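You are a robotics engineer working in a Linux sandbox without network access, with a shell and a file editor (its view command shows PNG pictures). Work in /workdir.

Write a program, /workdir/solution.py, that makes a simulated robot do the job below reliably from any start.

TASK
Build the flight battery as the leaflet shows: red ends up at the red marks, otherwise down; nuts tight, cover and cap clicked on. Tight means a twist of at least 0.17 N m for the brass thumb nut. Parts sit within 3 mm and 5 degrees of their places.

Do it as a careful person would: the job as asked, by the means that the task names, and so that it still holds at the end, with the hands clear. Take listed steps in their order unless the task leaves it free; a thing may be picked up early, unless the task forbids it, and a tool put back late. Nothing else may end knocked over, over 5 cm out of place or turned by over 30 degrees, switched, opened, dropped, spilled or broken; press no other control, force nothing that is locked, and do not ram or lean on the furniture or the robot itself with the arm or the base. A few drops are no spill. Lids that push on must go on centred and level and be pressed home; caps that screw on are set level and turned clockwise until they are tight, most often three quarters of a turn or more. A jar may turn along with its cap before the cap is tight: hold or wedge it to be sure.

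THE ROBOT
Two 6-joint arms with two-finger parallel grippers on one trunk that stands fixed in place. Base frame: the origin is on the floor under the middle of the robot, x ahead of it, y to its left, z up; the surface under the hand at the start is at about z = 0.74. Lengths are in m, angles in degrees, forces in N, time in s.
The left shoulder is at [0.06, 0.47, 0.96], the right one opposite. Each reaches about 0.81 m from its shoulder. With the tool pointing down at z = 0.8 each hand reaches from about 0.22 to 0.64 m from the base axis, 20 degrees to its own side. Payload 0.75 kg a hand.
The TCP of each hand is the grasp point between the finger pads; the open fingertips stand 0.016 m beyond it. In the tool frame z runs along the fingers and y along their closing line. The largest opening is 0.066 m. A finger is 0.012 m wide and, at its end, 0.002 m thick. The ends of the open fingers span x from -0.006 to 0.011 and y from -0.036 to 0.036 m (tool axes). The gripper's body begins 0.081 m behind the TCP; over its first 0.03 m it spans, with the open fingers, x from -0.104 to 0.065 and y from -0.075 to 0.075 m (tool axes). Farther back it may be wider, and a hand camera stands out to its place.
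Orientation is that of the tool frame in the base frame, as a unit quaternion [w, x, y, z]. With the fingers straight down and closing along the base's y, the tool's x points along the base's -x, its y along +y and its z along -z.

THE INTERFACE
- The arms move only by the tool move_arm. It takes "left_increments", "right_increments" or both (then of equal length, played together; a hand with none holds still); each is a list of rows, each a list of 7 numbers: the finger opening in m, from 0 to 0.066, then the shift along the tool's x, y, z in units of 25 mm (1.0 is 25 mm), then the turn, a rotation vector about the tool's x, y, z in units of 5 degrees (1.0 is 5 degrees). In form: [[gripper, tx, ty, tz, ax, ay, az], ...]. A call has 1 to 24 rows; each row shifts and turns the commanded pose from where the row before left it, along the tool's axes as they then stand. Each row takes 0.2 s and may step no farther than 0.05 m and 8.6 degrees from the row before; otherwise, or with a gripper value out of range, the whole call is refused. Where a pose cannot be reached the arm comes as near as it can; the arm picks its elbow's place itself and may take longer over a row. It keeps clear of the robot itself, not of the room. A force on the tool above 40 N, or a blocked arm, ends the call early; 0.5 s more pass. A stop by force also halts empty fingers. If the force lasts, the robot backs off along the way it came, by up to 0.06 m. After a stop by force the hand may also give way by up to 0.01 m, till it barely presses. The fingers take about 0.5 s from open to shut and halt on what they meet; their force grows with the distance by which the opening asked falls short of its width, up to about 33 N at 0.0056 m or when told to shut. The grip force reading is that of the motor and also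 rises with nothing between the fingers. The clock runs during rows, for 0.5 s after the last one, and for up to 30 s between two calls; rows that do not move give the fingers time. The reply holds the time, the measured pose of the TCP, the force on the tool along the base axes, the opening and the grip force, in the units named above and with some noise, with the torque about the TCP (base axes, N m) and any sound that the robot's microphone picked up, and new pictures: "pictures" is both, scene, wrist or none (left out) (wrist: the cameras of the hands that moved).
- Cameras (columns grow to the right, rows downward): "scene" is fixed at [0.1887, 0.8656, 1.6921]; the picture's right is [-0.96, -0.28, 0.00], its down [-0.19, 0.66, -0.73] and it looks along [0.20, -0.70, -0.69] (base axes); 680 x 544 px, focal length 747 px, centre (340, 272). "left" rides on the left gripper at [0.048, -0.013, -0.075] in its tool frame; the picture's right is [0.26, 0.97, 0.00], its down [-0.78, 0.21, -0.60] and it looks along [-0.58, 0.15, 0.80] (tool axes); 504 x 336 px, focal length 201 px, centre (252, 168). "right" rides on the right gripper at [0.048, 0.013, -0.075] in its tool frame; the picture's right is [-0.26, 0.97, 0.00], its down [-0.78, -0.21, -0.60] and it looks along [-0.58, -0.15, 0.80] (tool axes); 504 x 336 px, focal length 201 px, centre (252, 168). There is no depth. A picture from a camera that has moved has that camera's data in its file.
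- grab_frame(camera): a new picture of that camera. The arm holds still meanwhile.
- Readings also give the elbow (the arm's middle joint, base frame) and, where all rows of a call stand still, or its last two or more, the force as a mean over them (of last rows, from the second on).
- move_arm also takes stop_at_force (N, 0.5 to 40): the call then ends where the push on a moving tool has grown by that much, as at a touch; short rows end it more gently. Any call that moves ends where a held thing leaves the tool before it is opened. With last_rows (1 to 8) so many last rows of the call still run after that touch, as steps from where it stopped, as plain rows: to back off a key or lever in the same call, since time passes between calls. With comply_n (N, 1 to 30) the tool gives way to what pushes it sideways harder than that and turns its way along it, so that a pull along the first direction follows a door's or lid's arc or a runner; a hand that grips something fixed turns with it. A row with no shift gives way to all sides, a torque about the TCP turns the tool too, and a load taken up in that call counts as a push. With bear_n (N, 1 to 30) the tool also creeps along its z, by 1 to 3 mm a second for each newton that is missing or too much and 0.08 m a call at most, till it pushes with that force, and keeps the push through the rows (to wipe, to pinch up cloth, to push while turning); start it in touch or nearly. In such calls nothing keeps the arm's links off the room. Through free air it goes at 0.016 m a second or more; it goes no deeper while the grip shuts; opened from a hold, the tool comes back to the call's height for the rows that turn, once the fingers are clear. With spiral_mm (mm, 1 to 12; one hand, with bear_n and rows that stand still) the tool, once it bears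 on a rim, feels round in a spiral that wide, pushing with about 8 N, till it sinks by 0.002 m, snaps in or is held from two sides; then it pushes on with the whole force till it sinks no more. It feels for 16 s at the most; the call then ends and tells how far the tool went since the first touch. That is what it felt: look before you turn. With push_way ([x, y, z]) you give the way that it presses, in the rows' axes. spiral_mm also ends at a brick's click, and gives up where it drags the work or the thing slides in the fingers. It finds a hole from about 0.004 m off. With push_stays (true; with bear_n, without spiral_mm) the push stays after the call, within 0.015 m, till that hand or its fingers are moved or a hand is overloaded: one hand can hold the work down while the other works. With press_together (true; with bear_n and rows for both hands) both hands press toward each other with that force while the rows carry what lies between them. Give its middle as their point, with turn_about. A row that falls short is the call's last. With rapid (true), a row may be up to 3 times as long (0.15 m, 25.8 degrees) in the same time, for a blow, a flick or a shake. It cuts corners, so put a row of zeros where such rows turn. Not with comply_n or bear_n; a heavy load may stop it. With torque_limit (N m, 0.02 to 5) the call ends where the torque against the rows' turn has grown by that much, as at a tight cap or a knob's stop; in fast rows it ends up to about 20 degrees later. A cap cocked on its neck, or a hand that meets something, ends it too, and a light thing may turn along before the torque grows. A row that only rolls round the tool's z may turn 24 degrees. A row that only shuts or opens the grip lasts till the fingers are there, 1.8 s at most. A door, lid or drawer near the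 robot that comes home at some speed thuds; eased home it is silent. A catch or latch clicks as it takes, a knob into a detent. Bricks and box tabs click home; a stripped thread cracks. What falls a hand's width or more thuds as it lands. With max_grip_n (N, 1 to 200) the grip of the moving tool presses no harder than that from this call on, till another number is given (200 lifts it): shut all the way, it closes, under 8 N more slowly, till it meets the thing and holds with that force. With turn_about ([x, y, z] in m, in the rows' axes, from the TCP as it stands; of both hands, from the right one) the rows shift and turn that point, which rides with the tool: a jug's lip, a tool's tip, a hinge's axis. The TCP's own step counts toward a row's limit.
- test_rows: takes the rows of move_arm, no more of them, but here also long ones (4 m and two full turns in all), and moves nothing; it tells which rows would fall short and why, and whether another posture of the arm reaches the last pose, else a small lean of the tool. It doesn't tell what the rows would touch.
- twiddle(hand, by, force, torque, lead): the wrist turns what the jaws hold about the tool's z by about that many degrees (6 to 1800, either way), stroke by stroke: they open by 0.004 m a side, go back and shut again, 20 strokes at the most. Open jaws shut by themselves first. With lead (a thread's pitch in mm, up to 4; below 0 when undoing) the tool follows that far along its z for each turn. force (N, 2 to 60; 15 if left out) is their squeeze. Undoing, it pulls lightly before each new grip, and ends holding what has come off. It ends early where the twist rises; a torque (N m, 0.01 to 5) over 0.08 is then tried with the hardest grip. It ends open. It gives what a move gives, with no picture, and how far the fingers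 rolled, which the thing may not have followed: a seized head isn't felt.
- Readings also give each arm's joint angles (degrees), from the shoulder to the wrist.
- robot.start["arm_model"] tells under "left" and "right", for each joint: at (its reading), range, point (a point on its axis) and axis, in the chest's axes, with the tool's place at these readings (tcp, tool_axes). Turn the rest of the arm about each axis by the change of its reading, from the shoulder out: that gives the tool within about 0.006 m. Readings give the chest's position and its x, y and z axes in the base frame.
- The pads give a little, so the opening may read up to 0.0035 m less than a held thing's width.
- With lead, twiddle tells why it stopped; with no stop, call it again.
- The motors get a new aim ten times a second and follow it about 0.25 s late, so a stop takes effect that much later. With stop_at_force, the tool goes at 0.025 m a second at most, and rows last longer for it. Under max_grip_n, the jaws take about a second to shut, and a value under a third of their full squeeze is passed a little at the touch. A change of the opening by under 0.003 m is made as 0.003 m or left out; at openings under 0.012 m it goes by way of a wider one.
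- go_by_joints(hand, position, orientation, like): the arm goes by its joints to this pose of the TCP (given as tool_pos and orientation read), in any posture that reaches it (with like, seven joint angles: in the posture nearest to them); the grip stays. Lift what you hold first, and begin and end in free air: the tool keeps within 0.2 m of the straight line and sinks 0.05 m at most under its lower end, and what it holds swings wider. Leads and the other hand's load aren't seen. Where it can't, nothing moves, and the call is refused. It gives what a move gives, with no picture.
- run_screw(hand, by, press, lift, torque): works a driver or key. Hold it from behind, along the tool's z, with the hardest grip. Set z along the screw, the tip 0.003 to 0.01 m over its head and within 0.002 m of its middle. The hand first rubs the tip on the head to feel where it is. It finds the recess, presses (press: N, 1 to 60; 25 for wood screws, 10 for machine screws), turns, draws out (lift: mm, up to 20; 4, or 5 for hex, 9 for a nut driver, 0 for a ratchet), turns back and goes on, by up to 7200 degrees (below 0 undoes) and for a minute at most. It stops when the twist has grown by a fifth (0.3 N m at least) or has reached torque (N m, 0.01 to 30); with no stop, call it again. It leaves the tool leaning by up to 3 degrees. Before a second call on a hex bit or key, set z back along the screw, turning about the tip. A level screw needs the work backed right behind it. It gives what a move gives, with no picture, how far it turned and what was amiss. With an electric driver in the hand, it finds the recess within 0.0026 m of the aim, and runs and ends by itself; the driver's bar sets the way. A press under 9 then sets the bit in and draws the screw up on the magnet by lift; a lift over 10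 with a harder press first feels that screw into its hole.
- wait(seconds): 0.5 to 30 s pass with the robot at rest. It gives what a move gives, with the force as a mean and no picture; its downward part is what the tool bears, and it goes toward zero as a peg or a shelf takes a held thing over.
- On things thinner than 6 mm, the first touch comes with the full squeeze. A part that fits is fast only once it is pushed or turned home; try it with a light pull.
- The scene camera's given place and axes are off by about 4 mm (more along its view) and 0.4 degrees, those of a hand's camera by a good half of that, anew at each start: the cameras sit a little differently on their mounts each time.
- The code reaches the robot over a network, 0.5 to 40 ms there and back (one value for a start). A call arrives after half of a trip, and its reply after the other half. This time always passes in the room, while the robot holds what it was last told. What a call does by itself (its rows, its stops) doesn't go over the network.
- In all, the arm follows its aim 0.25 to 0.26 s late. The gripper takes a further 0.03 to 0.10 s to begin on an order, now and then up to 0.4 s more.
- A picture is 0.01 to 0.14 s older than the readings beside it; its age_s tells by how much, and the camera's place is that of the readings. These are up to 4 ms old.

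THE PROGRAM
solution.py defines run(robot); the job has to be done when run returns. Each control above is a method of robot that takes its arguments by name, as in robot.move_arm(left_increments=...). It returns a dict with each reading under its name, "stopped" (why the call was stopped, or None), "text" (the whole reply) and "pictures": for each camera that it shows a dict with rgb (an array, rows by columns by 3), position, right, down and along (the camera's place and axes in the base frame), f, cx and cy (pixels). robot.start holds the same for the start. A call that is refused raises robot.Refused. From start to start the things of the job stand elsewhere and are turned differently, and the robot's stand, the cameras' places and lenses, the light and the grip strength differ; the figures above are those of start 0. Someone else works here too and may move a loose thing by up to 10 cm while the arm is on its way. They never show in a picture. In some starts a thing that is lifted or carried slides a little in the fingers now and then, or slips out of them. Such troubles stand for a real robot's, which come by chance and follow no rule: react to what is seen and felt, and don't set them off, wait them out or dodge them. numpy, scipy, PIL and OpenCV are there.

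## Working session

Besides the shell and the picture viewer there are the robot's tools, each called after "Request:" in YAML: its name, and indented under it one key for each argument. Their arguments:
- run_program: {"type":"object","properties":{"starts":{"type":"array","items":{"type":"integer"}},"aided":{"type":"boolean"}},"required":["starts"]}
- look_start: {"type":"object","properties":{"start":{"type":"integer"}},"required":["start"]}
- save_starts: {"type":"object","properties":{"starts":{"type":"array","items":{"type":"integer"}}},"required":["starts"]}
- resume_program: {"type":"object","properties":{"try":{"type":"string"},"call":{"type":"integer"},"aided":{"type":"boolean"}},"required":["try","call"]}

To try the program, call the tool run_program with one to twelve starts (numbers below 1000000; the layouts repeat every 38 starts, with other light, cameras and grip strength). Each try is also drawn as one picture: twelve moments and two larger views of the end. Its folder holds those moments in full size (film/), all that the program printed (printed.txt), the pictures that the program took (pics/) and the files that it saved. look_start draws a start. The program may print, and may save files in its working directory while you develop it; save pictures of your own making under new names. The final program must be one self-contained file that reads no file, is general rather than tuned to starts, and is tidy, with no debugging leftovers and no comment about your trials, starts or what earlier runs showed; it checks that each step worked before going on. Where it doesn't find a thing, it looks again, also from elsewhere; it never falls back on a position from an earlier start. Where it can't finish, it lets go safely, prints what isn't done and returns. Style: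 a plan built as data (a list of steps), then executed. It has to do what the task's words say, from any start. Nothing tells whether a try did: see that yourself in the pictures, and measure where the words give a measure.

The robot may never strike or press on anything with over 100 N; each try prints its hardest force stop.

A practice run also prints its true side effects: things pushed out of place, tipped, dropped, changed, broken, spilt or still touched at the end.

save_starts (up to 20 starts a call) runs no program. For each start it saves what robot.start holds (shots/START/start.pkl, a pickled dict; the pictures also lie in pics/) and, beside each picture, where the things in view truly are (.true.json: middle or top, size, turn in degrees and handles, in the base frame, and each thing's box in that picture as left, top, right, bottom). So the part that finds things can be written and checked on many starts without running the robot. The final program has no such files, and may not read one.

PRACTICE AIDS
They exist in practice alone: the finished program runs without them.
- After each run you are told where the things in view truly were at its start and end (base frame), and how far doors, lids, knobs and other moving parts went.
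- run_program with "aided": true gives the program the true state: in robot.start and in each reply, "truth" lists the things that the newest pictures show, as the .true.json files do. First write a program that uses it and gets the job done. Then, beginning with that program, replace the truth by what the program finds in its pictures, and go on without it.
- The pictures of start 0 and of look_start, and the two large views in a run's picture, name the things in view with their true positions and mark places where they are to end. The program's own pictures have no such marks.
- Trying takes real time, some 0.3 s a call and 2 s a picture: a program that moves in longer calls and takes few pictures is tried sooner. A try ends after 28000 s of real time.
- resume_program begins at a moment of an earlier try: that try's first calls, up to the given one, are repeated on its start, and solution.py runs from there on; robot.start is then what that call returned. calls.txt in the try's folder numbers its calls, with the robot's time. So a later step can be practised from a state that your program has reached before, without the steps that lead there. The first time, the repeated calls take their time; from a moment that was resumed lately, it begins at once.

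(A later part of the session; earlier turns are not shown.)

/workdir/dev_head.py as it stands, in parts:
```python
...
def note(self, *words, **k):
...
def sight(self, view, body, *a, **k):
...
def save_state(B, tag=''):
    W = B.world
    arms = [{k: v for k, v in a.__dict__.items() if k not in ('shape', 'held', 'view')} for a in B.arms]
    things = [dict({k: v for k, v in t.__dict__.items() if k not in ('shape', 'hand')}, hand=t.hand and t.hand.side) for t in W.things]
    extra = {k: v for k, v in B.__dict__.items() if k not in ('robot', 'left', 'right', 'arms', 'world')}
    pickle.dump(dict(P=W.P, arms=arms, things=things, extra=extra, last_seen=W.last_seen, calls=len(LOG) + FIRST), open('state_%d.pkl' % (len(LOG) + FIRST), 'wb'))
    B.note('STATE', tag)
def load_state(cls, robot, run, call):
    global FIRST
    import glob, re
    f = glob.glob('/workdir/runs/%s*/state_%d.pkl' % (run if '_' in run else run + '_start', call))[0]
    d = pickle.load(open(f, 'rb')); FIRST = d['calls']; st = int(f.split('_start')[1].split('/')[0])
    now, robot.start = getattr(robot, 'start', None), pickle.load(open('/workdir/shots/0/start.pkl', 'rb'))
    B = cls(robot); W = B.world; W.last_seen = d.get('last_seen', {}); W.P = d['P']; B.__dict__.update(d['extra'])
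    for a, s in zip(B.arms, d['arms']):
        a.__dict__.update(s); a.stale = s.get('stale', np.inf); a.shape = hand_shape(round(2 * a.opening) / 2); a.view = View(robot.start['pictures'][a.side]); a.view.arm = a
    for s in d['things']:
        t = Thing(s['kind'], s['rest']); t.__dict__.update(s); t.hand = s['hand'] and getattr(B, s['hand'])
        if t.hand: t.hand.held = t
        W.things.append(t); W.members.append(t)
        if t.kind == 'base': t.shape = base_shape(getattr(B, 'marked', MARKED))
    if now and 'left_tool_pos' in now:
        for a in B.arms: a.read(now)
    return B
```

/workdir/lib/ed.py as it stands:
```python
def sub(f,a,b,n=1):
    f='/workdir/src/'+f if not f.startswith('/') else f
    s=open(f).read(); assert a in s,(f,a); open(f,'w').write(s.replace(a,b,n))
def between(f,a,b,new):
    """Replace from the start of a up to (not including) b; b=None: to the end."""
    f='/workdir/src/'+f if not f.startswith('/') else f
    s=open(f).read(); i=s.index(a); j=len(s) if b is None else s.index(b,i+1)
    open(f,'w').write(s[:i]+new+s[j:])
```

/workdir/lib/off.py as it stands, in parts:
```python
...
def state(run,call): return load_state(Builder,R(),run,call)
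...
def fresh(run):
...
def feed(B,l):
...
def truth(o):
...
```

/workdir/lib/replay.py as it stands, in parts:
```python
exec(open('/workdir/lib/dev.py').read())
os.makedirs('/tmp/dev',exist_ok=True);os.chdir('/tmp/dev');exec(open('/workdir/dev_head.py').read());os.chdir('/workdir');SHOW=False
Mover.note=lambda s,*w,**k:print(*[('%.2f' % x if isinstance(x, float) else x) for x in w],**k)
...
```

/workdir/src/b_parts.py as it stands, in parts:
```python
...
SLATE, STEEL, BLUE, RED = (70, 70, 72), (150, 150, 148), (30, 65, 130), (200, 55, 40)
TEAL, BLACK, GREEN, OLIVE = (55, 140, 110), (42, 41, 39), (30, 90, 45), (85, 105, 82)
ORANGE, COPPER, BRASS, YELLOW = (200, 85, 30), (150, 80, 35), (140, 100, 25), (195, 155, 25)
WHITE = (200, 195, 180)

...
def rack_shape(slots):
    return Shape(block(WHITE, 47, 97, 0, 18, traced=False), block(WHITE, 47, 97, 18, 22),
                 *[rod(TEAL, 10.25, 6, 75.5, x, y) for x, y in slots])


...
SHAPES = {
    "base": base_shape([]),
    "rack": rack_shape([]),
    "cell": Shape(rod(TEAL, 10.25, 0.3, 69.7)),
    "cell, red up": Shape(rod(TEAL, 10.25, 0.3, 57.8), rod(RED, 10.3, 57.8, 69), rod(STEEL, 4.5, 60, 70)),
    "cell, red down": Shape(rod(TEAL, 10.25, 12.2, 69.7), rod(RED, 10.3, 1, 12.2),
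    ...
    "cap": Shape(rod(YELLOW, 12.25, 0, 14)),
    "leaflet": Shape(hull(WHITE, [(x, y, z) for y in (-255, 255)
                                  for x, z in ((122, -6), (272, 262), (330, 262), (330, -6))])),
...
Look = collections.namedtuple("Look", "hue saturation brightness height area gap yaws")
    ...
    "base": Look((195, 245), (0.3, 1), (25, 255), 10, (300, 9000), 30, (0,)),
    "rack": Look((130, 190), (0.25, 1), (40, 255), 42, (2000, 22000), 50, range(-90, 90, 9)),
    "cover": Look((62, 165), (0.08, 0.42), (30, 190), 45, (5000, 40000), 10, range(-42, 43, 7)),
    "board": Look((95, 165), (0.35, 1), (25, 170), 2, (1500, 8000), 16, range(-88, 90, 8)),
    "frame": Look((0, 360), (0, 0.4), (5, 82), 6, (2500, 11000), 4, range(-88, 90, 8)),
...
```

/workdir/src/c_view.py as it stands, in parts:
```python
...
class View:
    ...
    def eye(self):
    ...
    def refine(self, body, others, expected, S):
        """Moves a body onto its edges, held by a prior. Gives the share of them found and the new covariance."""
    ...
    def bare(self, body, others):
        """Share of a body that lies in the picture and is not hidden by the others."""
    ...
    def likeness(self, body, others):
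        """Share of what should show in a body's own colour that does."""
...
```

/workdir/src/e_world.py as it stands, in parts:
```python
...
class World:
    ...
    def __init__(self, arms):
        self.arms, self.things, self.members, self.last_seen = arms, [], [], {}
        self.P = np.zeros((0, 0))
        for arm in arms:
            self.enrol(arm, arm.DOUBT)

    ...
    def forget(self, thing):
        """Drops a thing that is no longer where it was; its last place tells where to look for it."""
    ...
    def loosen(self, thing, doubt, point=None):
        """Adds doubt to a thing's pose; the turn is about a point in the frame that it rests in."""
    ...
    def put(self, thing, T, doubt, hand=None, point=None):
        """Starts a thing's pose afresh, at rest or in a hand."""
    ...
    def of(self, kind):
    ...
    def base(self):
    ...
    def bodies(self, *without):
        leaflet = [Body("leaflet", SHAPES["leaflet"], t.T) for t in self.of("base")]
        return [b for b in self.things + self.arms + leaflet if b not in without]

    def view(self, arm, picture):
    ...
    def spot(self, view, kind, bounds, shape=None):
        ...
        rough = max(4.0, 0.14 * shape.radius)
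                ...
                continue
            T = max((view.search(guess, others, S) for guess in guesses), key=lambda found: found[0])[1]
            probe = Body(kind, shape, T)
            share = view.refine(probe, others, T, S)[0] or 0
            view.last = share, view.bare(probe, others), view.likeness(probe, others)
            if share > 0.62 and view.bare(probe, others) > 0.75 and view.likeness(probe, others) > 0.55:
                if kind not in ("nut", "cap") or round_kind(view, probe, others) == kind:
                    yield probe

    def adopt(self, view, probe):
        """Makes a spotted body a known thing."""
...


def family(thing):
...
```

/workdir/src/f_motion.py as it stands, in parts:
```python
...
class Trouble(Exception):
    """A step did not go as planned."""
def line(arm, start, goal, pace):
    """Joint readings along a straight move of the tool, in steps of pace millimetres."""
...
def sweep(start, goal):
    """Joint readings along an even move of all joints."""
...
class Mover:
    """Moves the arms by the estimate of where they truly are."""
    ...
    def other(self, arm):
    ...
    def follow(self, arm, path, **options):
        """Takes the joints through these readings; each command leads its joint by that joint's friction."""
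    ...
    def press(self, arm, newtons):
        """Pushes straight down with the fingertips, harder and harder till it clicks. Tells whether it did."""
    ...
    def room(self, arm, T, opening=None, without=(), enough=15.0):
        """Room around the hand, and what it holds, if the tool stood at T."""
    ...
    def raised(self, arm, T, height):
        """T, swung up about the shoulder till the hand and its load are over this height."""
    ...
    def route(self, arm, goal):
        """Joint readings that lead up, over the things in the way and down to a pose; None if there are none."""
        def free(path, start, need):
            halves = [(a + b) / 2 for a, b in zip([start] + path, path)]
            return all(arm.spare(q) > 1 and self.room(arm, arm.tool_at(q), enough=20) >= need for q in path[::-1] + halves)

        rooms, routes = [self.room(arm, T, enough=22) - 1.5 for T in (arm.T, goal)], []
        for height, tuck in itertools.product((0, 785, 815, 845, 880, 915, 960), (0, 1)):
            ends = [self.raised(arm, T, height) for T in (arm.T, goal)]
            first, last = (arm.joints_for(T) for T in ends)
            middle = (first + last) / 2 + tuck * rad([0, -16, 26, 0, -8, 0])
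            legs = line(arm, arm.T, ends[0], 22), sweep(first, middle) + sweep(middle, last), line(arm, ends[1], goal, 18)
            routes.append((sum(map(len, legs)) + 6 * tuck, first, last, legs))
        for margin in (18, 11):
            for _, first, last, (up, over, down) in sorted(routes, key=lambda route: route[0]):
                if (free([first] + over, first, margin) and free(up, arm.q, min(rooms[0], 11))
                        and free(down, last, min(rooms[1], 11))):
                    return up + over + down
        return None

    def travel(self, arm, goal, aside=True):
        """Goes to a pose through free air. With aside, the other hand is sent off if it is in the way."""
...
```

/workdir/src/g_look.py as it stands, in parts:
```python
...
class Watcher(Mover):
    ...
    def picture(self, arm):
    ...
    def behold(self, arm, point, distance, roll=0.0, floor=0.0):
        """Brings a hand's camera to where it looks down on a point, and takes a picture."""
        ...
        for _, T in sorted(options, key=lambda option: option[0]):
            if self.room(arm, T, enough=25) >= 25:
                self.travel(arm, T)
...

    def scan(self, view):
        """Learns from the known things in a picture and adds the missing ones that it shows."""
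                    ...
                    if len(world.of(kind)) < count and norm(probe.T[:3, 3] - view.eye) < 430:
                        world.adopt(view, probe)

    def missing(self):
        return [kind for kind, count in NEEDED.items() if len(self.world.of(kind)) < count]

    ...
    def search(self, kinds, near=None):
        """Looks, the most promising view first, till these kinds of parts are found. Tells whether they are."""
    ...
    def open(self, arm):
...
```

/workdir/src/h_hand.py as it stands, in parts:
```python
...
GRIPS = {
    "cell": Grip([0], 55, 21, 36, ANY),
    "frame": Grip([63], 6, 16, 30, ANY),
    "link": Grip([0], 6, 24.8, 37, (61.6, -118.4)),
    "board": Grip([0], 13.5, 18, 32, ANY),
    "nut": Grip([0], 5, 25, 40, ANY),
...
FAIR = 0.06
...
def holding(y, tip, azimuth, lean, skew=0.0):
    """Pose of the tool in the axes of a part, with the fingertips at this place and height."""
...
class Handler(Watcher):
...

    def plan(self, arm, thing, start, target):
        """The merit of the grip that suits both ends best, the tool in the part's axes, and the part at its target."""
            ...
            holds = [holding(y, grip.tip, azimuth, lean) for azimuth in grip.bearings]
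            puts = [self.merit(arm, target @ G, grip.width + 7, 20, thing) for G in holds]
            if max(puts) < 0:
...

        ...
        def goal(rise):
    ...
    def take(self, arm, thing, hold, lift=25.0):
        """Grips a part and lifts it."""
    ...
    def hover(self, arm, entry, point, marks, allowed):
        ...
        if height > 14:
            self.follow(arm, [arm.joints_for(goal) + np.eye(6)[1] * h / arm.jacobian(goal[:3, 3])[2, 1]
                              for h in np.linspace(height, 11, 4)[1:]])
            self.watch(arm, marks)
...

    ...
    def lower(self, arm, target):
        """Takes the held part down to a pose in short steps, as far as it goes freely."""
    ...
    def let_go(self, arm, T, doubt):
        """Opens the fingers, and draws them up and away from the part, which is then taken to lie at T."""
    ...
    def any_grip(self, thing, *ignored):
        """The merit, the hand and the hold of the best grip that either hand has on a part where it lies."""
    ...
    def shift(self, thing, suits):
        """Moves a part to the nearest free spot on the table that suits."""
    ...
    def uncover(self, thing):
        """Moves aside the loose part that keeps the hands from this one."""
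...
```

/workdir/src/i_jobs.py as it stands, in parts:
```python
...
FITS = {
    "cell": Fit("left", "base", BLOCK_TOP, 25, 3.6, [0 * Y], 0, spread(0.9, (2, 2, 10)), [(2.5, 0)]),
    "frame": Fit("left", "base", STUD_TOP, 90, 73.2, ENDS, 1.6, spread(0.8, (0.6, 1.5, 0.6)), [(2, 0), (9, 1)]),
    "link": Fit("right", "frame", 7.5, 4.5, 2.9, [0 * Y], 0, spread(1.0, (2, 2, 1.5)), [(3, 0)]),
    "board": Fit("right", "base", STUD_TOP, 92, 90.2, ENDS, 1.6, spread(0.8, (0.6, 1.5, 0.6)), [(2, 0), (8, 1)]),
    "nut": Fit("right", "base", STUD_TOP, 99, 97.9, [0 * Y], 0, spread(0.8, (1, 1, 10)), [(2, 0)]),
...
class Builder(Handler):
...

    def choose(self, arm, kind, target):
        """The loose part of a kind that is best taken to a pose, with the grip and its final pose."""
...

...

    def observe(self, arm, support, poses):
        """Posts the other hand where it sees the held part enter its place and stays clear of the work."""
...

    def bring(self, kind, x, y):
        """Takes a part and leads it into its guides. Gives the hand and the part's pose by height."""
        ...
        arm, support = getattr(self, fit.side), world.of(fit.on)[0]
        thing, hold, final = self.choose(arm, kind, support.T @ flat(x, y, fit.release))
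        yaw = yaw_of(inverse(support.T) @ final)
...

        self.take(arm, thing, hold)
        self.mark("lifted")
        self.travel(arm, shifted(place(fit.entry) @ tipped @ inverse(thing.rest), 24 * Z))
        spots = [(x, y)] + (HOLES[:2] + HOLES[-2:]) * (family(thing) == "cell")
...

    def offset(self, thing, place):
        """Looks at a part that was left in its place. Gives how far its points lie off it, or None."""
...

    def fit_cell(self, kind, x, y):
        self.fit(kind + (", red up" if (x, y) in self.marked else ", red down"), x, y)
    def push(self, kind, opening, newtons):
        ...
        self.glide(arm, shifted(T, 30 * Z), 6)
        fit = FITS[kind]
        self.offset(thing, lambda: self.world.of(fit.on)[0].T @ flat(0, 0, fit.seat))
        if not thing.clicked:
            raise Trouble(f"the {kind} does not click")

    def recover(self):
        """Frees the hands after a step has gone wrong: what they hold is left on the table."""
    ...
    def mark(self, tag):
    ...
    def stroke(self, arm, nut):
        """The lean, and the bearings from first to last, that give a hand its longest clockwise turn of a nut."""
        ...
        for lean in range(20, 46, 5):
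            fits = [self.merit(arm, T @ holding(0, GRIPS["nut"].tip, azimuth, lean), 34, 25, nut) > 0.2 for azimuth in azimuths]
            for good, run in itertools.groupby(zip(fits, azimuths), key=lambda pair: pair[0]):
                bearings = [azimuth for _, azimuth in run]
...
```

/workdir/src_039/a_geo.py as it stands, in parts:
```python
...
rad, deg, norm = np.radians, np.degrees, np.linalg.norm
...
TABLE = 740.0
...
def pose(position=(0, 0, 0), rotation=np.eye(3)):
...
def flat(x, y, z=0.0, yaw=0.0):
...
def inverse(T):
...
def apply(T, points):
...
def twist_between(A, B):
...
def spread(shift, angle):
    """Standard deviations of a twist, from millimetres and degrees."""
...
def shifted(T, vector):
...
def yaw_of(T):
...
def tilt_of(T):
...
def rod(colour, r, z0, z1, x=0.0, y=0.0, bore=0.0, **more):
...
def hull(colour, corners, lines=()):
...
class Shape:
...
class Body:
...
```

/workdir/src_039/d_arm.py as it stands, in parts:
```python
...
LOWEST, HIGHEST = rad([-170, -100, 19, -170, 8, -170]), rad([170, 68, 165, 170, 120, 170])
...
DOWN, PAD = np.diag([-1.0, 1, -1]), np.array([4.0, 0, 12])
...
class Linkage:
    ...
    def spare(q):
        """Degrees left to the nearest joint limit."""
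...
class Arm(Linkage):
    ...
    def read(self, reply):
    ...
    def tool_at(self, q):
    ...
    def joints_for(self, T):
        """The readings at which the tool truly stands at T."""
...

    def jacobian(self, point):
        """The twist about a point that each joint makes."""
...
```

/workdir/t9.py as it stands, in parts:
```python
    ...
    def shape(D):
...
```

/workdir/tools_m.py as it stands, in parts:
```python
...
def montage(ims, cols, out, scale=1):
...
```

```bash
cd /workdir && cp -r src src_040 && python3 - <<'E'
exec(open('lib/ed.py').read())
# rack, board looks
sub('b_parts.py','''                 *[rod(TEAL, 10.25, 6, 75.5, x, y) for x, y in slots])''','''                 *[rod(TEAL, 10.25, 6, 75.5, x, y) for x, y in slots],
                 *[rod(STEEL, 9, 70, 75.6, x, y, traced=False) for x, y in slots])


def leaflet_shape(side, front):
    """The leaflet on its easel, with these margins."""
    profile = ((-96.5, 0), (-56, 80), (37.5, 265), (96.5, 265), (96.5, 0))
    corners = [(x - front, y, z) for y in (-210 - side, 210 + side) for x, z in profile]
    return Shape(hull(PAPER, corners, [(0, 1), (5, 6), (0, 5)]))''')
sub('b_parts.py','WHITE = (200, 195, 180)','WHITE, PAPER = (200, 195, 180), (290, 280, 265)')
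between('b_parts.py','    "leaflet": Shape(','}\n\nVIVID','')
sub('b_parts.py','42, (2000, 22000), 50','42, (700, 22000), 50')
sub('b_parts.py','Look((95, 165), (0.35, 1), (25, 170)','Look((85, 165), (0.2, 1), (25, 190)')
sub('e_world.py','''        self.P = np.zeros((0, 0))
''','''        self.P, self.leaflet = np.zeros((0, 0)), []
''')
sub('e_world.py','''        leaflet = [Body("leaflet", SHAPES["leaflet"], t.T) for t in self.of("base")]
        return [b for b in self.things + self.arms + leaflet if b not in without]''','''        return [b for b in self.things + self.arms + self.leaflet if b not in without]''')
sub('e_world.py','''    def adopt(self''','''    def find_leaflet(self, view):
        """The leaflet stands behind the base. It is given a wide berth till a picture shows just where."""
        T = flat(*apply(self.base.T, (235, 0, 0))[:2], TABLE)
        self.leaflet = self.leaflet or [Body("leaflet, roughly", leaflet_shape(60, 18), T)]
        if self.leaflet[0].kind != "leaflet":
            probe, others = Body("leaflet", leaflet_shape(0, 0), T), self.bodies(*self.leaflet)
            S = np.diag(spread((8, 40, 1), (0.5, 0.5, 2.5)) ** 2)
            probe.T = view.search(probe, others, S)[1]
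            share, after = view.refine(probe, others, T, S)
            view.last = share, np.sqrt(after[1, 1]), probe.T[:3, 3], yaw_of(probe.T), tilt_of(probe.T)
            if (share or 0) > 0.7 and after[1, 1] < 9:
                self.leaflet = [Body("leaflet", leaflet_shape(8, 10), probe.T)]

    def adopt(self''')
E
cat > t.py <<'E'
exec(open('/workdir/lib/off.py').read())
Mover.note=lambda *a,**k:None
ims=[]
for st in range(3,15):
    B,L=fresh('040_start%d'%st)
    tr=[t for l in L[:40] for t in truth(l['o']) if t['name']=='battery leaflet'][:1]
    print(st,[(t['centre'],t['yaw']) for t in tr])
    for n,l in enumerate(L[:19]):
        v=feed(B,l)
        if v is None: continue
        B.scan(v)
        if B.world.things:
            B.world.leaflet=[]; v.fitted=None; B.world.find_leaflet(v); print('   ',n+1,v.arm.side,v.last[0] and round(v.last[0],2),'%.1f'%v.last[1],v.last[2],'%.1f %.1f'%v.last[3:])
            if st<6 and len(ims)<12 and v.fitted:
                im=np.clip(v.rgb[...,::-1]*1.1,0,255).astype('u1').copy()
                for p,o,t in zip(v.fitted[0].pixel,*v.fitted[1:]): cv2.circle(im,tuple(p.round().astype(int)),1,(0,255,0) if t>.3 and abs(o)<.8 else (0,0,255),-1)
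                ims.append(im[::-1,::-1])
montage(ims,3,'/workdir/v/m.png')
E
python3 t.py
```

```text
3 []
    5 right 0.76 0.3 [795.56 -22.95 741.57] 1.1 0.8
    9 left 0.93 0.3 [799.84 -28.51 741.44] -0.9 0.7
    14 right 0.98 4.6 [798.41 -22.05 739.96] -0.5 0.2
    16 left 1.0 1.4 [804.05 -28.46 740.01] -0.2 0.0
    18 right 1.0 1.2 [803.15 -30.31 739.99] -0.4 0.0
4 []
    5 right 0.71 0.3 [814.62 -44.39 741.53] -1.2 0.8
    9 left 0.89 0.3 [810.34 -33.88 741.47] -1.0 0.7
    11 left 0.83 1.0 [812.61 -31.97 740.68] -0.9 0.6
    14 right 1.0 4.5 [812.99 -20.08 740.02] -0.0 0.2
    16 right 1.0 1.2 [817.51 -29.94 740.11] -0.1 0.0
    18 left 0.98 4.4 [814.85 -38.77 740.01] -0.1 0.1
5 []
    5 right 0.77 0.3 [821.67 -18.34 741.86] 3.5 0.8
    9 left 0.89 0.3 [826.45 -31.95 741.46] -0.2 0.7
    11 left 1.0 1.5 [834.07 -31.48 740.63] -0.1 0.3
    13 right 1.0 2.0 [827.51 -36.78 740.42] 1.3 0.2
    15 left 1.0 39.9 [829.94 -43.54 740.25] -0.6 0.1
    17 right 1.0 1.3 [831.29 -35.91 740.6 ] -0.5 0.4
    19 right None 40.0 [810.94 -38.6  740.  ] 0.0 0.0
6 []
    5 right 0.74 0.3 [822.56 -44.65 741.79] -1.1 0.9
    9 left 0.94 0.2 [823.33 -42.78 741.8 ] -1.9 0.9
    13 right 1.0 2.1 [826.06 -36.97 740.43] 0.6 0.2
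    15 left 1.0 1.1 [829.48 -38.69 740.56] -0.8 0.3
    17 left 1.0 39.6 [825.13 -52.12 740.27] -1.7 0.1
    19 right 0.94 0.6 [833.17 -30.8  739.66] -1.5 0.4
7 []
    5 right 0.48 39.5 [815.74 -43.69 740.09] -1.8 0.1
    9 left 0.73 1.1 [817.55 -99.95 740.  ] -0.5 0.1
    13 right 1.0 1.2 [822.4  -88.21 740.22] 0.9 0.1
    15 left 0.98 4.8 [820.06 -94.17 740.19] 1.3 0.2
    17 left 1.0 1.9 [821.98 -89.72 740.23] 1.3 0.2
8 []
    5 right 0.67 0.4 [804.05 -59.59 742.04] 0.7 0.9
    9 left 0.91 0.3 [797.3  -45.58 741.41] 0.2 0.8
    11 left 1.0 1.9 [802.33 -45.54 740.01] 0.3 0.0
    13 right 1.0 2.1 [800.15 -47.67 739.96] 0.0 0.0
    15 left 1.0 5.4 [797.46 -56.6  740.  ] 0.3 0.2
    17 right 1.0 1.3 [802.9  -41.46 739.99] 0.4 0.1
9 []
    5 right 0.65 0.4 [812.76 -58.99 741.77] -1.9 0.9
    9 left 0.88 0.3 [812.56 -64.64 741.28] -4.5 0.5
    13 right 1.0 1.9 [814.62 -59.67 740.17] -1.2 0.1
    15 left 1.0 1.7 [819.22 -61.91 740.3 ] -2.7 0.2
    17 left 0.91 38.8 [816.08 -46.92 740.11] -2.9 0.1
    19 right 1.0 4.9 [814.04 -51.66 740.05] -2.8 0.2
10 []
    6 right 0.73 0.3 [812.84 -10.71 741.65] 2.1 0.8
    10 left 0.88 0.3 [819.2  -25.83 741.71] -1.3 0.8
    12 left 1.0 1.4 [825.37 -30.69 740.38] -1.7 0.2
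    15 right 0.98 4.5 [821.06 -24.47 740.13] -1.9 0.3
    17 left 1.0 1.2 [823.73 -31.1  740.21] -2.0 0.1
    19 right 1.0 0.5 [821.2  -31.1  741.62] -0.9 1.0
11 []
    5 right 0.38 0.4 [800.18 -60.5  740.16] -4.7 0.3
    9 left 0.88 0.3 [809.86 -67.65 741.28] -2.4 0.6
    11 left 1.0 2.2 [815.43 -68.37 740.15] -1.5 0.1
    13 right 1.0 1.8 [812.21 -67.35 740.07] -0.4 0.0
    15 left 0.82 39.5 [809.66 -31.16 740.01] -1.7 0.1
    17 right 1.0 1.2 [816.94 -60.83 740.15] -1.1 0.2
    19 right 1.0 4.6 [812.65 -57.5  739.98] -1.3 0.2
12 []
    5 right 0.79 0.3 [823.88 -26.14 741.43] -1.7 0.9
    9 left 0.98 0.3 [815.28  -7.57 741.87] -0.4 1.0
    14 right 1.0 4.7 [819.62   3.53 740.15] 0.4 0.3
    16 left 1.0 1.3 [823.33  -1.85 740.35] 0.6 0.2
    18 right 1.0 1.3 [823.06  -4.32 740.33] 0.5 0.2
13 []
    5 right 1.0 0.3 [823.36   7.15 741.6 ] 2.1 0.8
    9 left 1.0 0.4 [816.03  21.12 741.58] 2.8 0.7
    13 right None 40.0 [818.45  -6.71 740.  ] 0.0 0.0
    15 left 1.0 1.3 [834.4   37.96 740.41] 3.5 0.3
    17 right None 40.0 [818.16  -6.89 740.  ] 0.0 0.0
    19 left 1.0 37.9 [835.24  20.46 740.2 ] 3.8 0.1
14 []
    5 right 0.54 0.3 [808.22 -49.53 741.34] -3.2 0.9
    9 left 0.9 0.3 [811.66 -43.18 741.48] -1.2 0.7
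    11 left 1.0 1.6 [816.69 -45.91 740.21] -1.1 0.1
    13 right 1.0 2.1 [814.35 -45.72 740.12] 0.0 0.1
    15 left 0.95 39.7 [812.95 -37.56 740.05] -1.3 0.0
    17 right 1.0 1.3 [818.28 -39.79 740.25] -0.8 0.2
    19 right None 40.0 [809.82 -32.61 740.  ] 0.0 0.0
```

View /workdir/v/m.png

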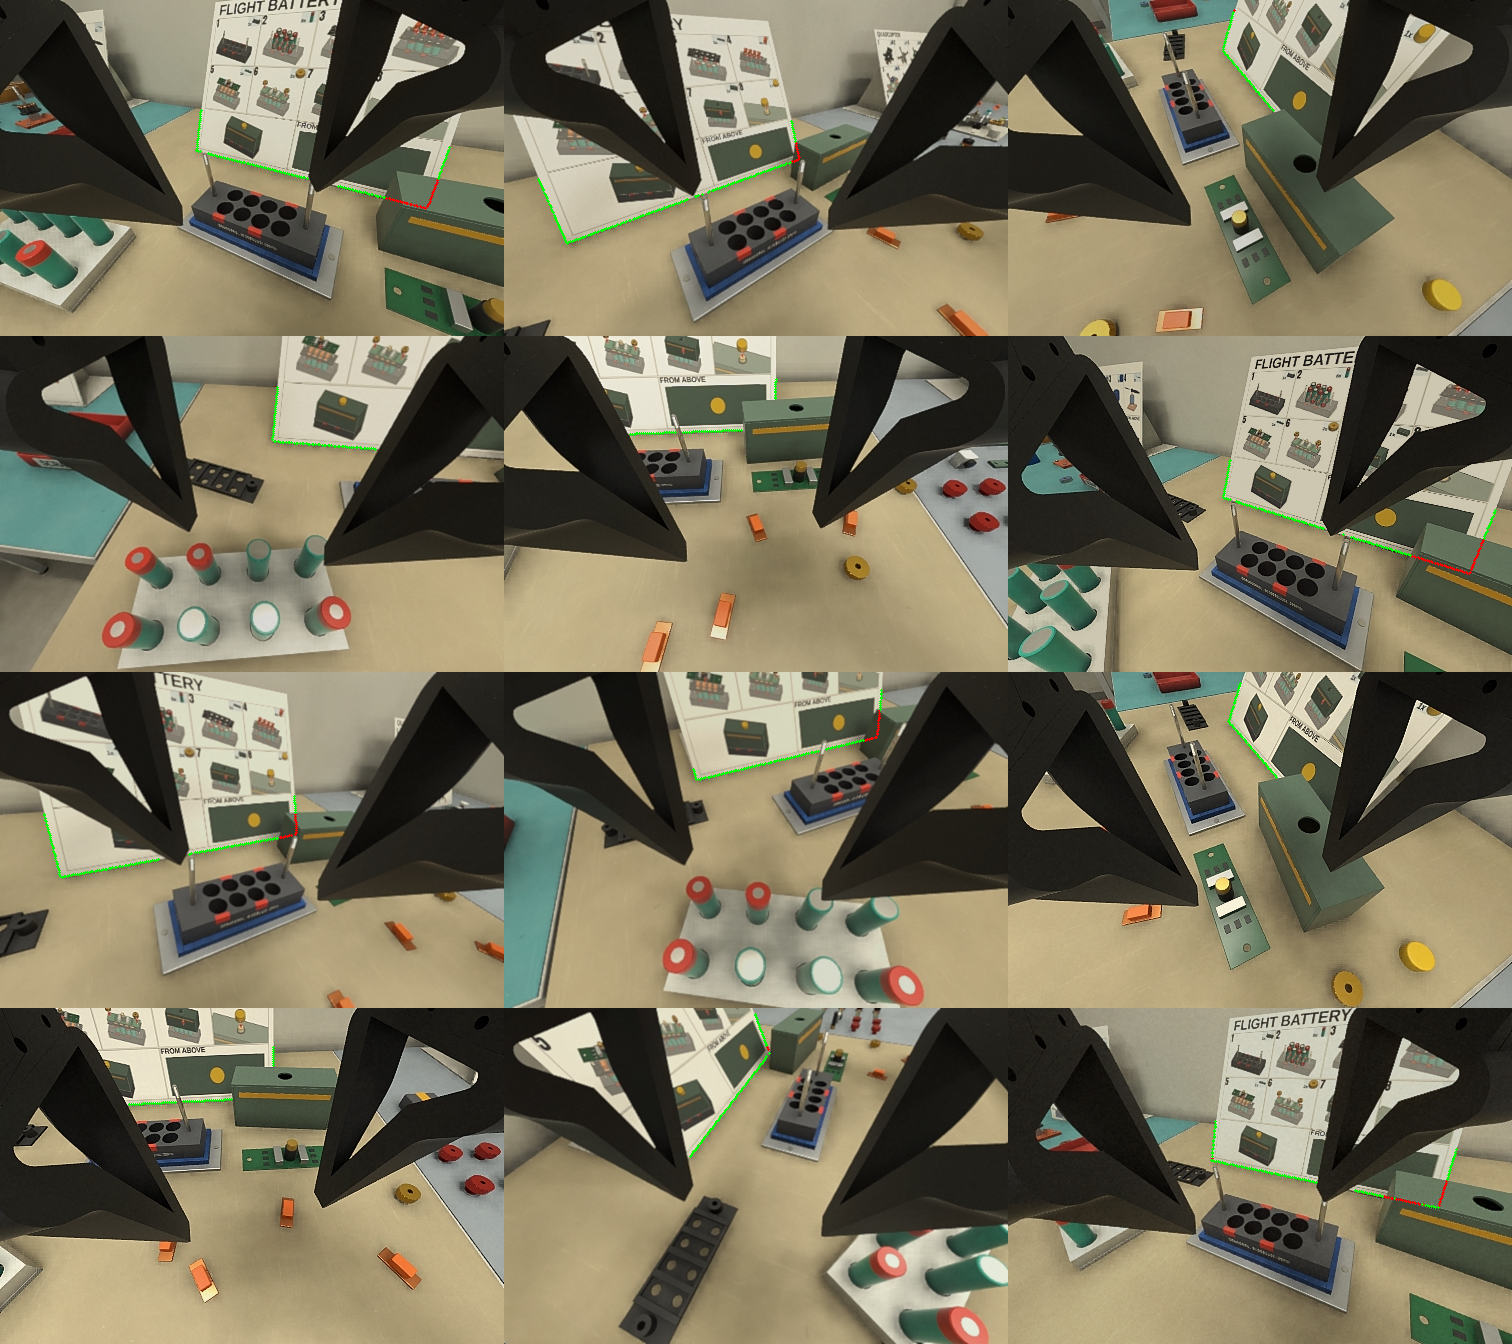

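```bash
cd /workdir && python3 - <<'E'
exec(open('lib/ed.py').read())
between('e_world.py','    def find_leaflet','    def adopt(self','''    def find_leaflet(self, view):
        """The leaflet stands behind the base. It is given a wide berth till a picture shows just where."""
        T = flat(*apply(self.base.T, (235, 0, 0))[:2], TABLE)
        probe, others = Body("leaflet", leaflet_shape(0, 0), T), self.bodies(*self.leaflet)
        S = np.diag(spread((8, 40, 1), (0.5, 0.5, 2.5)) ** 2)
        probe.T = view.search(probe, others, S)[1]
        share, after = view.refine(probe, others, T, S)
        if (share or 0) > 0.85 and after[1, 1] < 6:
            self.leaflet = [Body("leaflet", leaflet_shape(8, 12), probe.T)]
        self.leaflet = self.leaflet or [Body("leaflet", leaflet_shape(60, 18), T)]

''')
sub('g_look.py','''                        world.adopt(view, probe)
''','''                        world.adopt(view, probe)
        if world.things:
            world.find_leaflet(view)
''')
sub('g_look.py','if self.room(arm, T, enough=25) >= 25:','if self.room(arm, T, without=[self.other(arm)], enough=25) >= 25:')
# frame aliasing
between('e_world.py','            probe = Body(kind, shape, T)\n','                if kind not in ("nut"','''            starts = [T @ flat(0, along) for along in ((0, -25, 25) if kind == "frame" else (0,))]
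            probes = [Body(kind, shape, start) for start in starts]
            shares = [view.refine(probe, others, probe.T, S)[0] or 0 for probe in probes]
            share, probe = max(shares), probes[np.argmax(shares)]
            view.last = share, view.bare(probe, others), view.likeness(probe, others)
            if share > 0.62 and view.bare(probe, others) > 0.75 and view.likeness(probe, others) > 0.55:
''')
# routes
between('f_motion.py','        def free(path','        for margin in','''        def free(path, start, need):
            halves = [(a + b) / 2 for a, b in zip([start] + path, path)]
            return all(self.room(arm, arm.tool_at(q), enough=20) >= need for q in path[::-1] + halves)

        def within(path):
            return list(np.clip(path, LOWEST + rad(1.5), HIGHEST - rad(1.5)))

        if arm.spare(arm.joints_for(goal)) < -2:
            return None
        rooms, routes = [self.room(arm, T, enough=22) - 1.5 for T in (arm.T, goal)], []
        for height, tuck in itertools.product((0, 785, 815, 845, 880, 915, 960), (0, 1)):
            ends = [self.raised(arm, T, height) for T in (arm.T, goal)]
            first, last = within([arm.joints_for(T) for T in ends])
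            middle = (first + last) / 2 + tuck * rad([0, -16, 26, 0, -8, 0])
            legs = line(arm, arm.T, ends[0], 22), sweep(first, middle) + sweep(middle, last), line(arm, ends[1], goal, 18)
            routes.append((sum(map(len, legs)) + 6 * tuck, first, last, [within(leg) for leg in legs]))
''')
sub('d_arm.py','''    def jacobian(self''','''    def over(self, T, height):
        """The readings from which a move of the shoulder alone brings the tool down by this height to T."""
        return self.joints_for(T) - np.eye(6)[1] * height / norm((T[:3, 3] - self.shoulder)[:2])

    def jacobian(self''')
sub('h_hand.py','''            self.follow(arm, [arm.joints_for(goal) + np.eye(6)[1] * h / arm.jacobian(goal[:3, 3])[2, 1]
                              for h in np.linspace(height, 11, 4)[1:]])''','''            self.follow(arm, [arm.over(goal, h) for h in np.linspace(height, 11, 4)[1:]])''')
sub('h_hand.py','def plan(self, arm, thing, start, target):','def plan(self, arm, thing, start, target, rise):')
sub('h_hand.py','grip.width + 7, 20, thing)','grip.width + 7, rise, thing)')
between('i_jobs.py','    def choose(','    def observe','''    def choose(self, arm, kind, target, rise):
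        """The loose part of a kind that is best taken to a pose, with the grip and its final pose."""
        def suits(spot):
            merit, hold, _ = self.plan(arm, thing, spot, target, rise)
            return merit > FAIR and self.merit(arm, spot @ hold, GRIPS[family(thing)].opening, 35, thing) > 0.8

        if kind in self.missing():
            self.search([kind], self.world.last_seen.get(kind))
        loose = sorted((t for t in self.world.of(kind) if not t.placed), key=lambda t: norm(t.T[:3, 3] - arm.shoulder))
        loose = [t for t in loose if norm((t.T - target)[:3, 3]) < 40] or loose[:1 if kind.startswith("cell") else 4]
        if not loose:
            raise Trouble(f"no {kind} is found")
        options = [(*self.plan(arm, t, t.T, target, rise), t) for t in loose]
        merit, hold, final, thing = max(options, key=lambda option: option[0])
        self.note("choose", kind, merit)
        if merit < FAIR and self.any_grip(thing)[0] < FAIR:
            self.uncover(thing)
            merit, hold, final = self.plan(arm, thing, thing.T, target, rise)
        if merit < FAIR:
            self.shift(thing, suits)
            merit, hold, final = self.plan(arm, thing, thing.T, target, rise)
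        self.note("hold", merit, apply(hold, PAD), tilt_of(hold @ pose(rotation=DOWN)))
        return thing, hold, final

''')
sub('i_jobs.py','self.choose(arm, kind, support.T @ flat(x, y, fit.release))','self.choose(arm, kind, support.T @ flat(x, y, fit.release), fit.entry - fit.release + 11)')
sub('i_jobs.py','''        self.take(arm, thing, hold)
        self.mark("lifted")
        self.travel(arm, shifted(place(fit.entry) @ tipped @ inverse(thing.rest), 24 * Z))''','''        inside = norm((thing.T - final)[:3, 3]) < 40
        self.take(arm, thing, hold, max(25, inside * ((place(fit.entry) - thing.T)[2, 3] + 12)))
        self.mark("lifted")
        self.travel(arm, arm.tool_at(arm.over(place(fit.entry) @ tipped @ inverse(thing.rest), 24)))''')
between('i_jobs.py','    def offset(','    def fit_cell','''    def inspect(self, arm, thing, place, high=0.0):
        """Makes sure that a part which a hand has left sits at place(), or at most this much higher."""
        world, points = self.world, np.array(FITS[family(thing)].points)
        for roll in (None, 0, 40):
            if roll is not None:
                self.behold(arm, apply(place(), thing.shape.middle), 190, roll)
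            world.loosen(world.base, spread((0.3, 0.3, 0.02), (0.02, 0.02, 0.15)))
            views = [self.picture(eye) for eye in self.arms]
            for view in views:
                world.sight(view, world.base)
            for doubt in (spread((0.5, 0.5, 1.5), 1), spread((2, 2, 6), 4), spread(6, 12)):
                world.put(thing, place(), doubt)
                seen = [world.sight(view, thing) for view in views]
                off = apply(thing.T, points) - apply(place(), points)
                self.note("seated", thing.kind, seen, *[v.share for v in views], off, deg(twist_between(place(), thing.T)[3:]))
                if any(seen):
                    break
            thing.placed = any(seen) and (np.abs(off) < 2.6 + high * Z).all() and tilt_of(thing.T) < 4
            if thing.placed:
                return
        if not any(seen):
            world.forget(thing)
        raise Trouble(f"the {thing.kind} does not sit in its place")

    def fit(self, kind, x, y):
        arm, place = self.bring(kind, x, y)
        thing, fit = arm.held, FITS[family(arm.held)]
        self.lower(arm, place(fit.release))
        self.mark("lowered")
        thing.clicked = kind == "cap" and self.press(arm, 20)
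        self.let_go(arm, place(fit.seat), spread(0.5, 1))
        self.inspect(arm, thing, lambda: place(fit.seat), 3.0 * (kind in ("nut", "cover", "cap")))

''')
sub('i_jobs.py','''        fit = FITS[kind]
        self.offset(thing, lambda: self.world.of(fit.on)[0].T @ flat(0, 0, fit.seat))
        if not thing.clicked:
            raise Trouble(f"the {kind} does not click")
''','''        if not thing.clicked:
            raise Trouble(f"the {kind} does not click")
        self.inspect(arm, thing, lambda: self.world.of(FITS[kind].on)[0].T @ flat(0, 0, FITS[kind].seat))
''')
sub('i_jobs.py','''            fits = [self.merit(arm, T @ holding(0, GRIPS["nut"].tip, azimuth, lean), 34, 25, nut) > 0.2 for azimuth in azimuths]
''','''            holds = [T @ holding(0, GRIPS["nut"].tip, azimuth, lean) for azimuth in azimuths]
            fits = [arm.joints_for(G)[2] > rad(37) and self.merit(arm, G, 34, 25, nut) > 0.2 for G in holds]
''')
sub('/workdir/dev_head.py',"last_seen=W.last_seen,","last_seen=W.last_seen, leaflet=[(b.T, b.shape.points[:, 1].max() - 210) for b in W.leaflet],")
sub('/workdir/dev_head.py',"    if now and 'left","    W.leaflet = [Body('leaflet', leaflet_shape(m, 12), T) for T, m in d.get('leaflet', [(flat(815, -30, TABLE), 8)])]\n    if now and 'left")
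E
grep -h "stroke" runs/040_*/notes.txt | awk '{print $3,$4,$5}' | sort | uniq -c
cat > t.py <<'E'
exec(open('/workdir/lib/off.py').read())
Mover.note=lambda *a,**k:None
def at(run,name):
    c=[int(l.split()[0]) for l in open('runs/%s/notes.txt'%run) if l.strip().endswith('STATE '+name)][0]
    return state(run,c)
for st in (3,6,9,10,12,13):
    B=at('040_start%d'%st,'right thumb nut')
    for n in B.world.of('nut'):
        arm=B.left if n.T[1,3]>-30 else B.right
        l,b=B.stroke(arm,n); print(st,arm.side,l,b[0],b[-1],end='; ')
    B=at('040_start%d'%st,'tightening the right nut')
    for kind in ('cover','cap'):
        th=B.world.of(kind)[0]; fit=FITS[kind]
        m,h,f=B.plan(B.right,th,th.T,B.world.of(fit.on)[0].T@flat(0,0,fit.release),fit.entry-fit.release+11)
        print(kind,'%.2f'%m,h is not None and (apply(h,PAD).round(),round(tilt_of(h@pose(rotation=DOWN)))),end='; ')
        if kind=='cover': th.rest=B.world.base.T@flat(0,0,34)
    print()
for st in range(3,15):
    B,L=fresh('040_start%d'%st)
    for n,l in enumerate(L[:45]):
        v=feed(B,l)
        if v is not None:
            B.scan(v)
            if not B.missing(): break
    print(st,n,B.missing(),[t.T[:2,3].round() for t in B.world.of('frame')+B.world.of('rack')],B.world.leaflet[0].T[:3,3])
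E
python3 t.py
```

```text
      2 25 88 -16
      3 25 92 -20
      2 30 92 -16
      2 30 92 -20
      1 30 92 -24
      1 30 96 -20
      2 30 96 -24
      1 35 0 -80
      1 40 0 -84
      1 40 4 -84
      2 40 4 -88
      1 40 8 -88
3 right 25 88 -16; 3 left 40 4 -84; cover 0.09 (array([  0., -20.,  65.]), 40); cap 0.94 (array([ 0.,  0., 11.]), 35); 
6 left 40 0 -80; 6 right 25 88 -16; cover 0.29 (array([  0., -20.,  65.]), 40); cap 0.71 (array([ 0.,  0., 11.]), 35); 
9 left 40 0 -84; 9 right 30 92 -20; cover -1.56 (array([  0., -20.,  65.]), 40); cap 1.14 (array([ 0.,  0., 11.]), 35); 
10 right 30 92 -20; 10 left 40 0 -80; cover 0.23 (array([  0., -20.,  65.]), 45); cap 0.30 (array([ 0.,  0., 11.]), 45); 
12 right 30 88 -16; 12 left 35 0 -80; cover -1.25 (array([  0., -20.,  65.]), 45); cap 0.51 (array([ 0.,  0., 11.]), 40); 
13 right 30 88 -16; 13 left 40 4 -84; cover 0.16 (array([  0., -60.,  65.]), 40); cap 1.05 (array([ 0.,  0., 11.]), 35); 
3 34 [] [array([602., 264.]), array([428., 202.])] [806.69 -30.26 740.05]
4 24 [] [array([641., 257.]), array([415., 161.])] [818.82 -33.87 740.11]
5 44 ['rack'] [array([670., 210.])] [831.21 -38.87 740.3 ]
6 44 ['rack'] [array([637., 193.])] [827.5  -42.11 740.27]
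7 20 [] [array([646., 176.]), array([405.,  87.])] [821.97 -89.91 740.23]
8 24 [] [array([581., 201.]), array([406.,  86.])] [799.91 -46.61 739.94]
9 44 ['rack'] [array([603., 194.])] [813.96 -60.98 740.08]
10 44 ['rack', 'cap'] [array([607., 174.])] [822.27 -30.06 740.17]
11 34 [] [array([592., 262.]), array([417., 197.])] [818.21 -64.71 740.2 ]
12 44 ['rack'] [array([654., 230.])] [820.59  -7.63 740.16]
13 22 [] [array([598., 274.]), array([462., 171.])] [821.96  16.44 740.34]
14 44 ['rack'] [array([533., 192.])] [815.97 -41.45 740.09]
```

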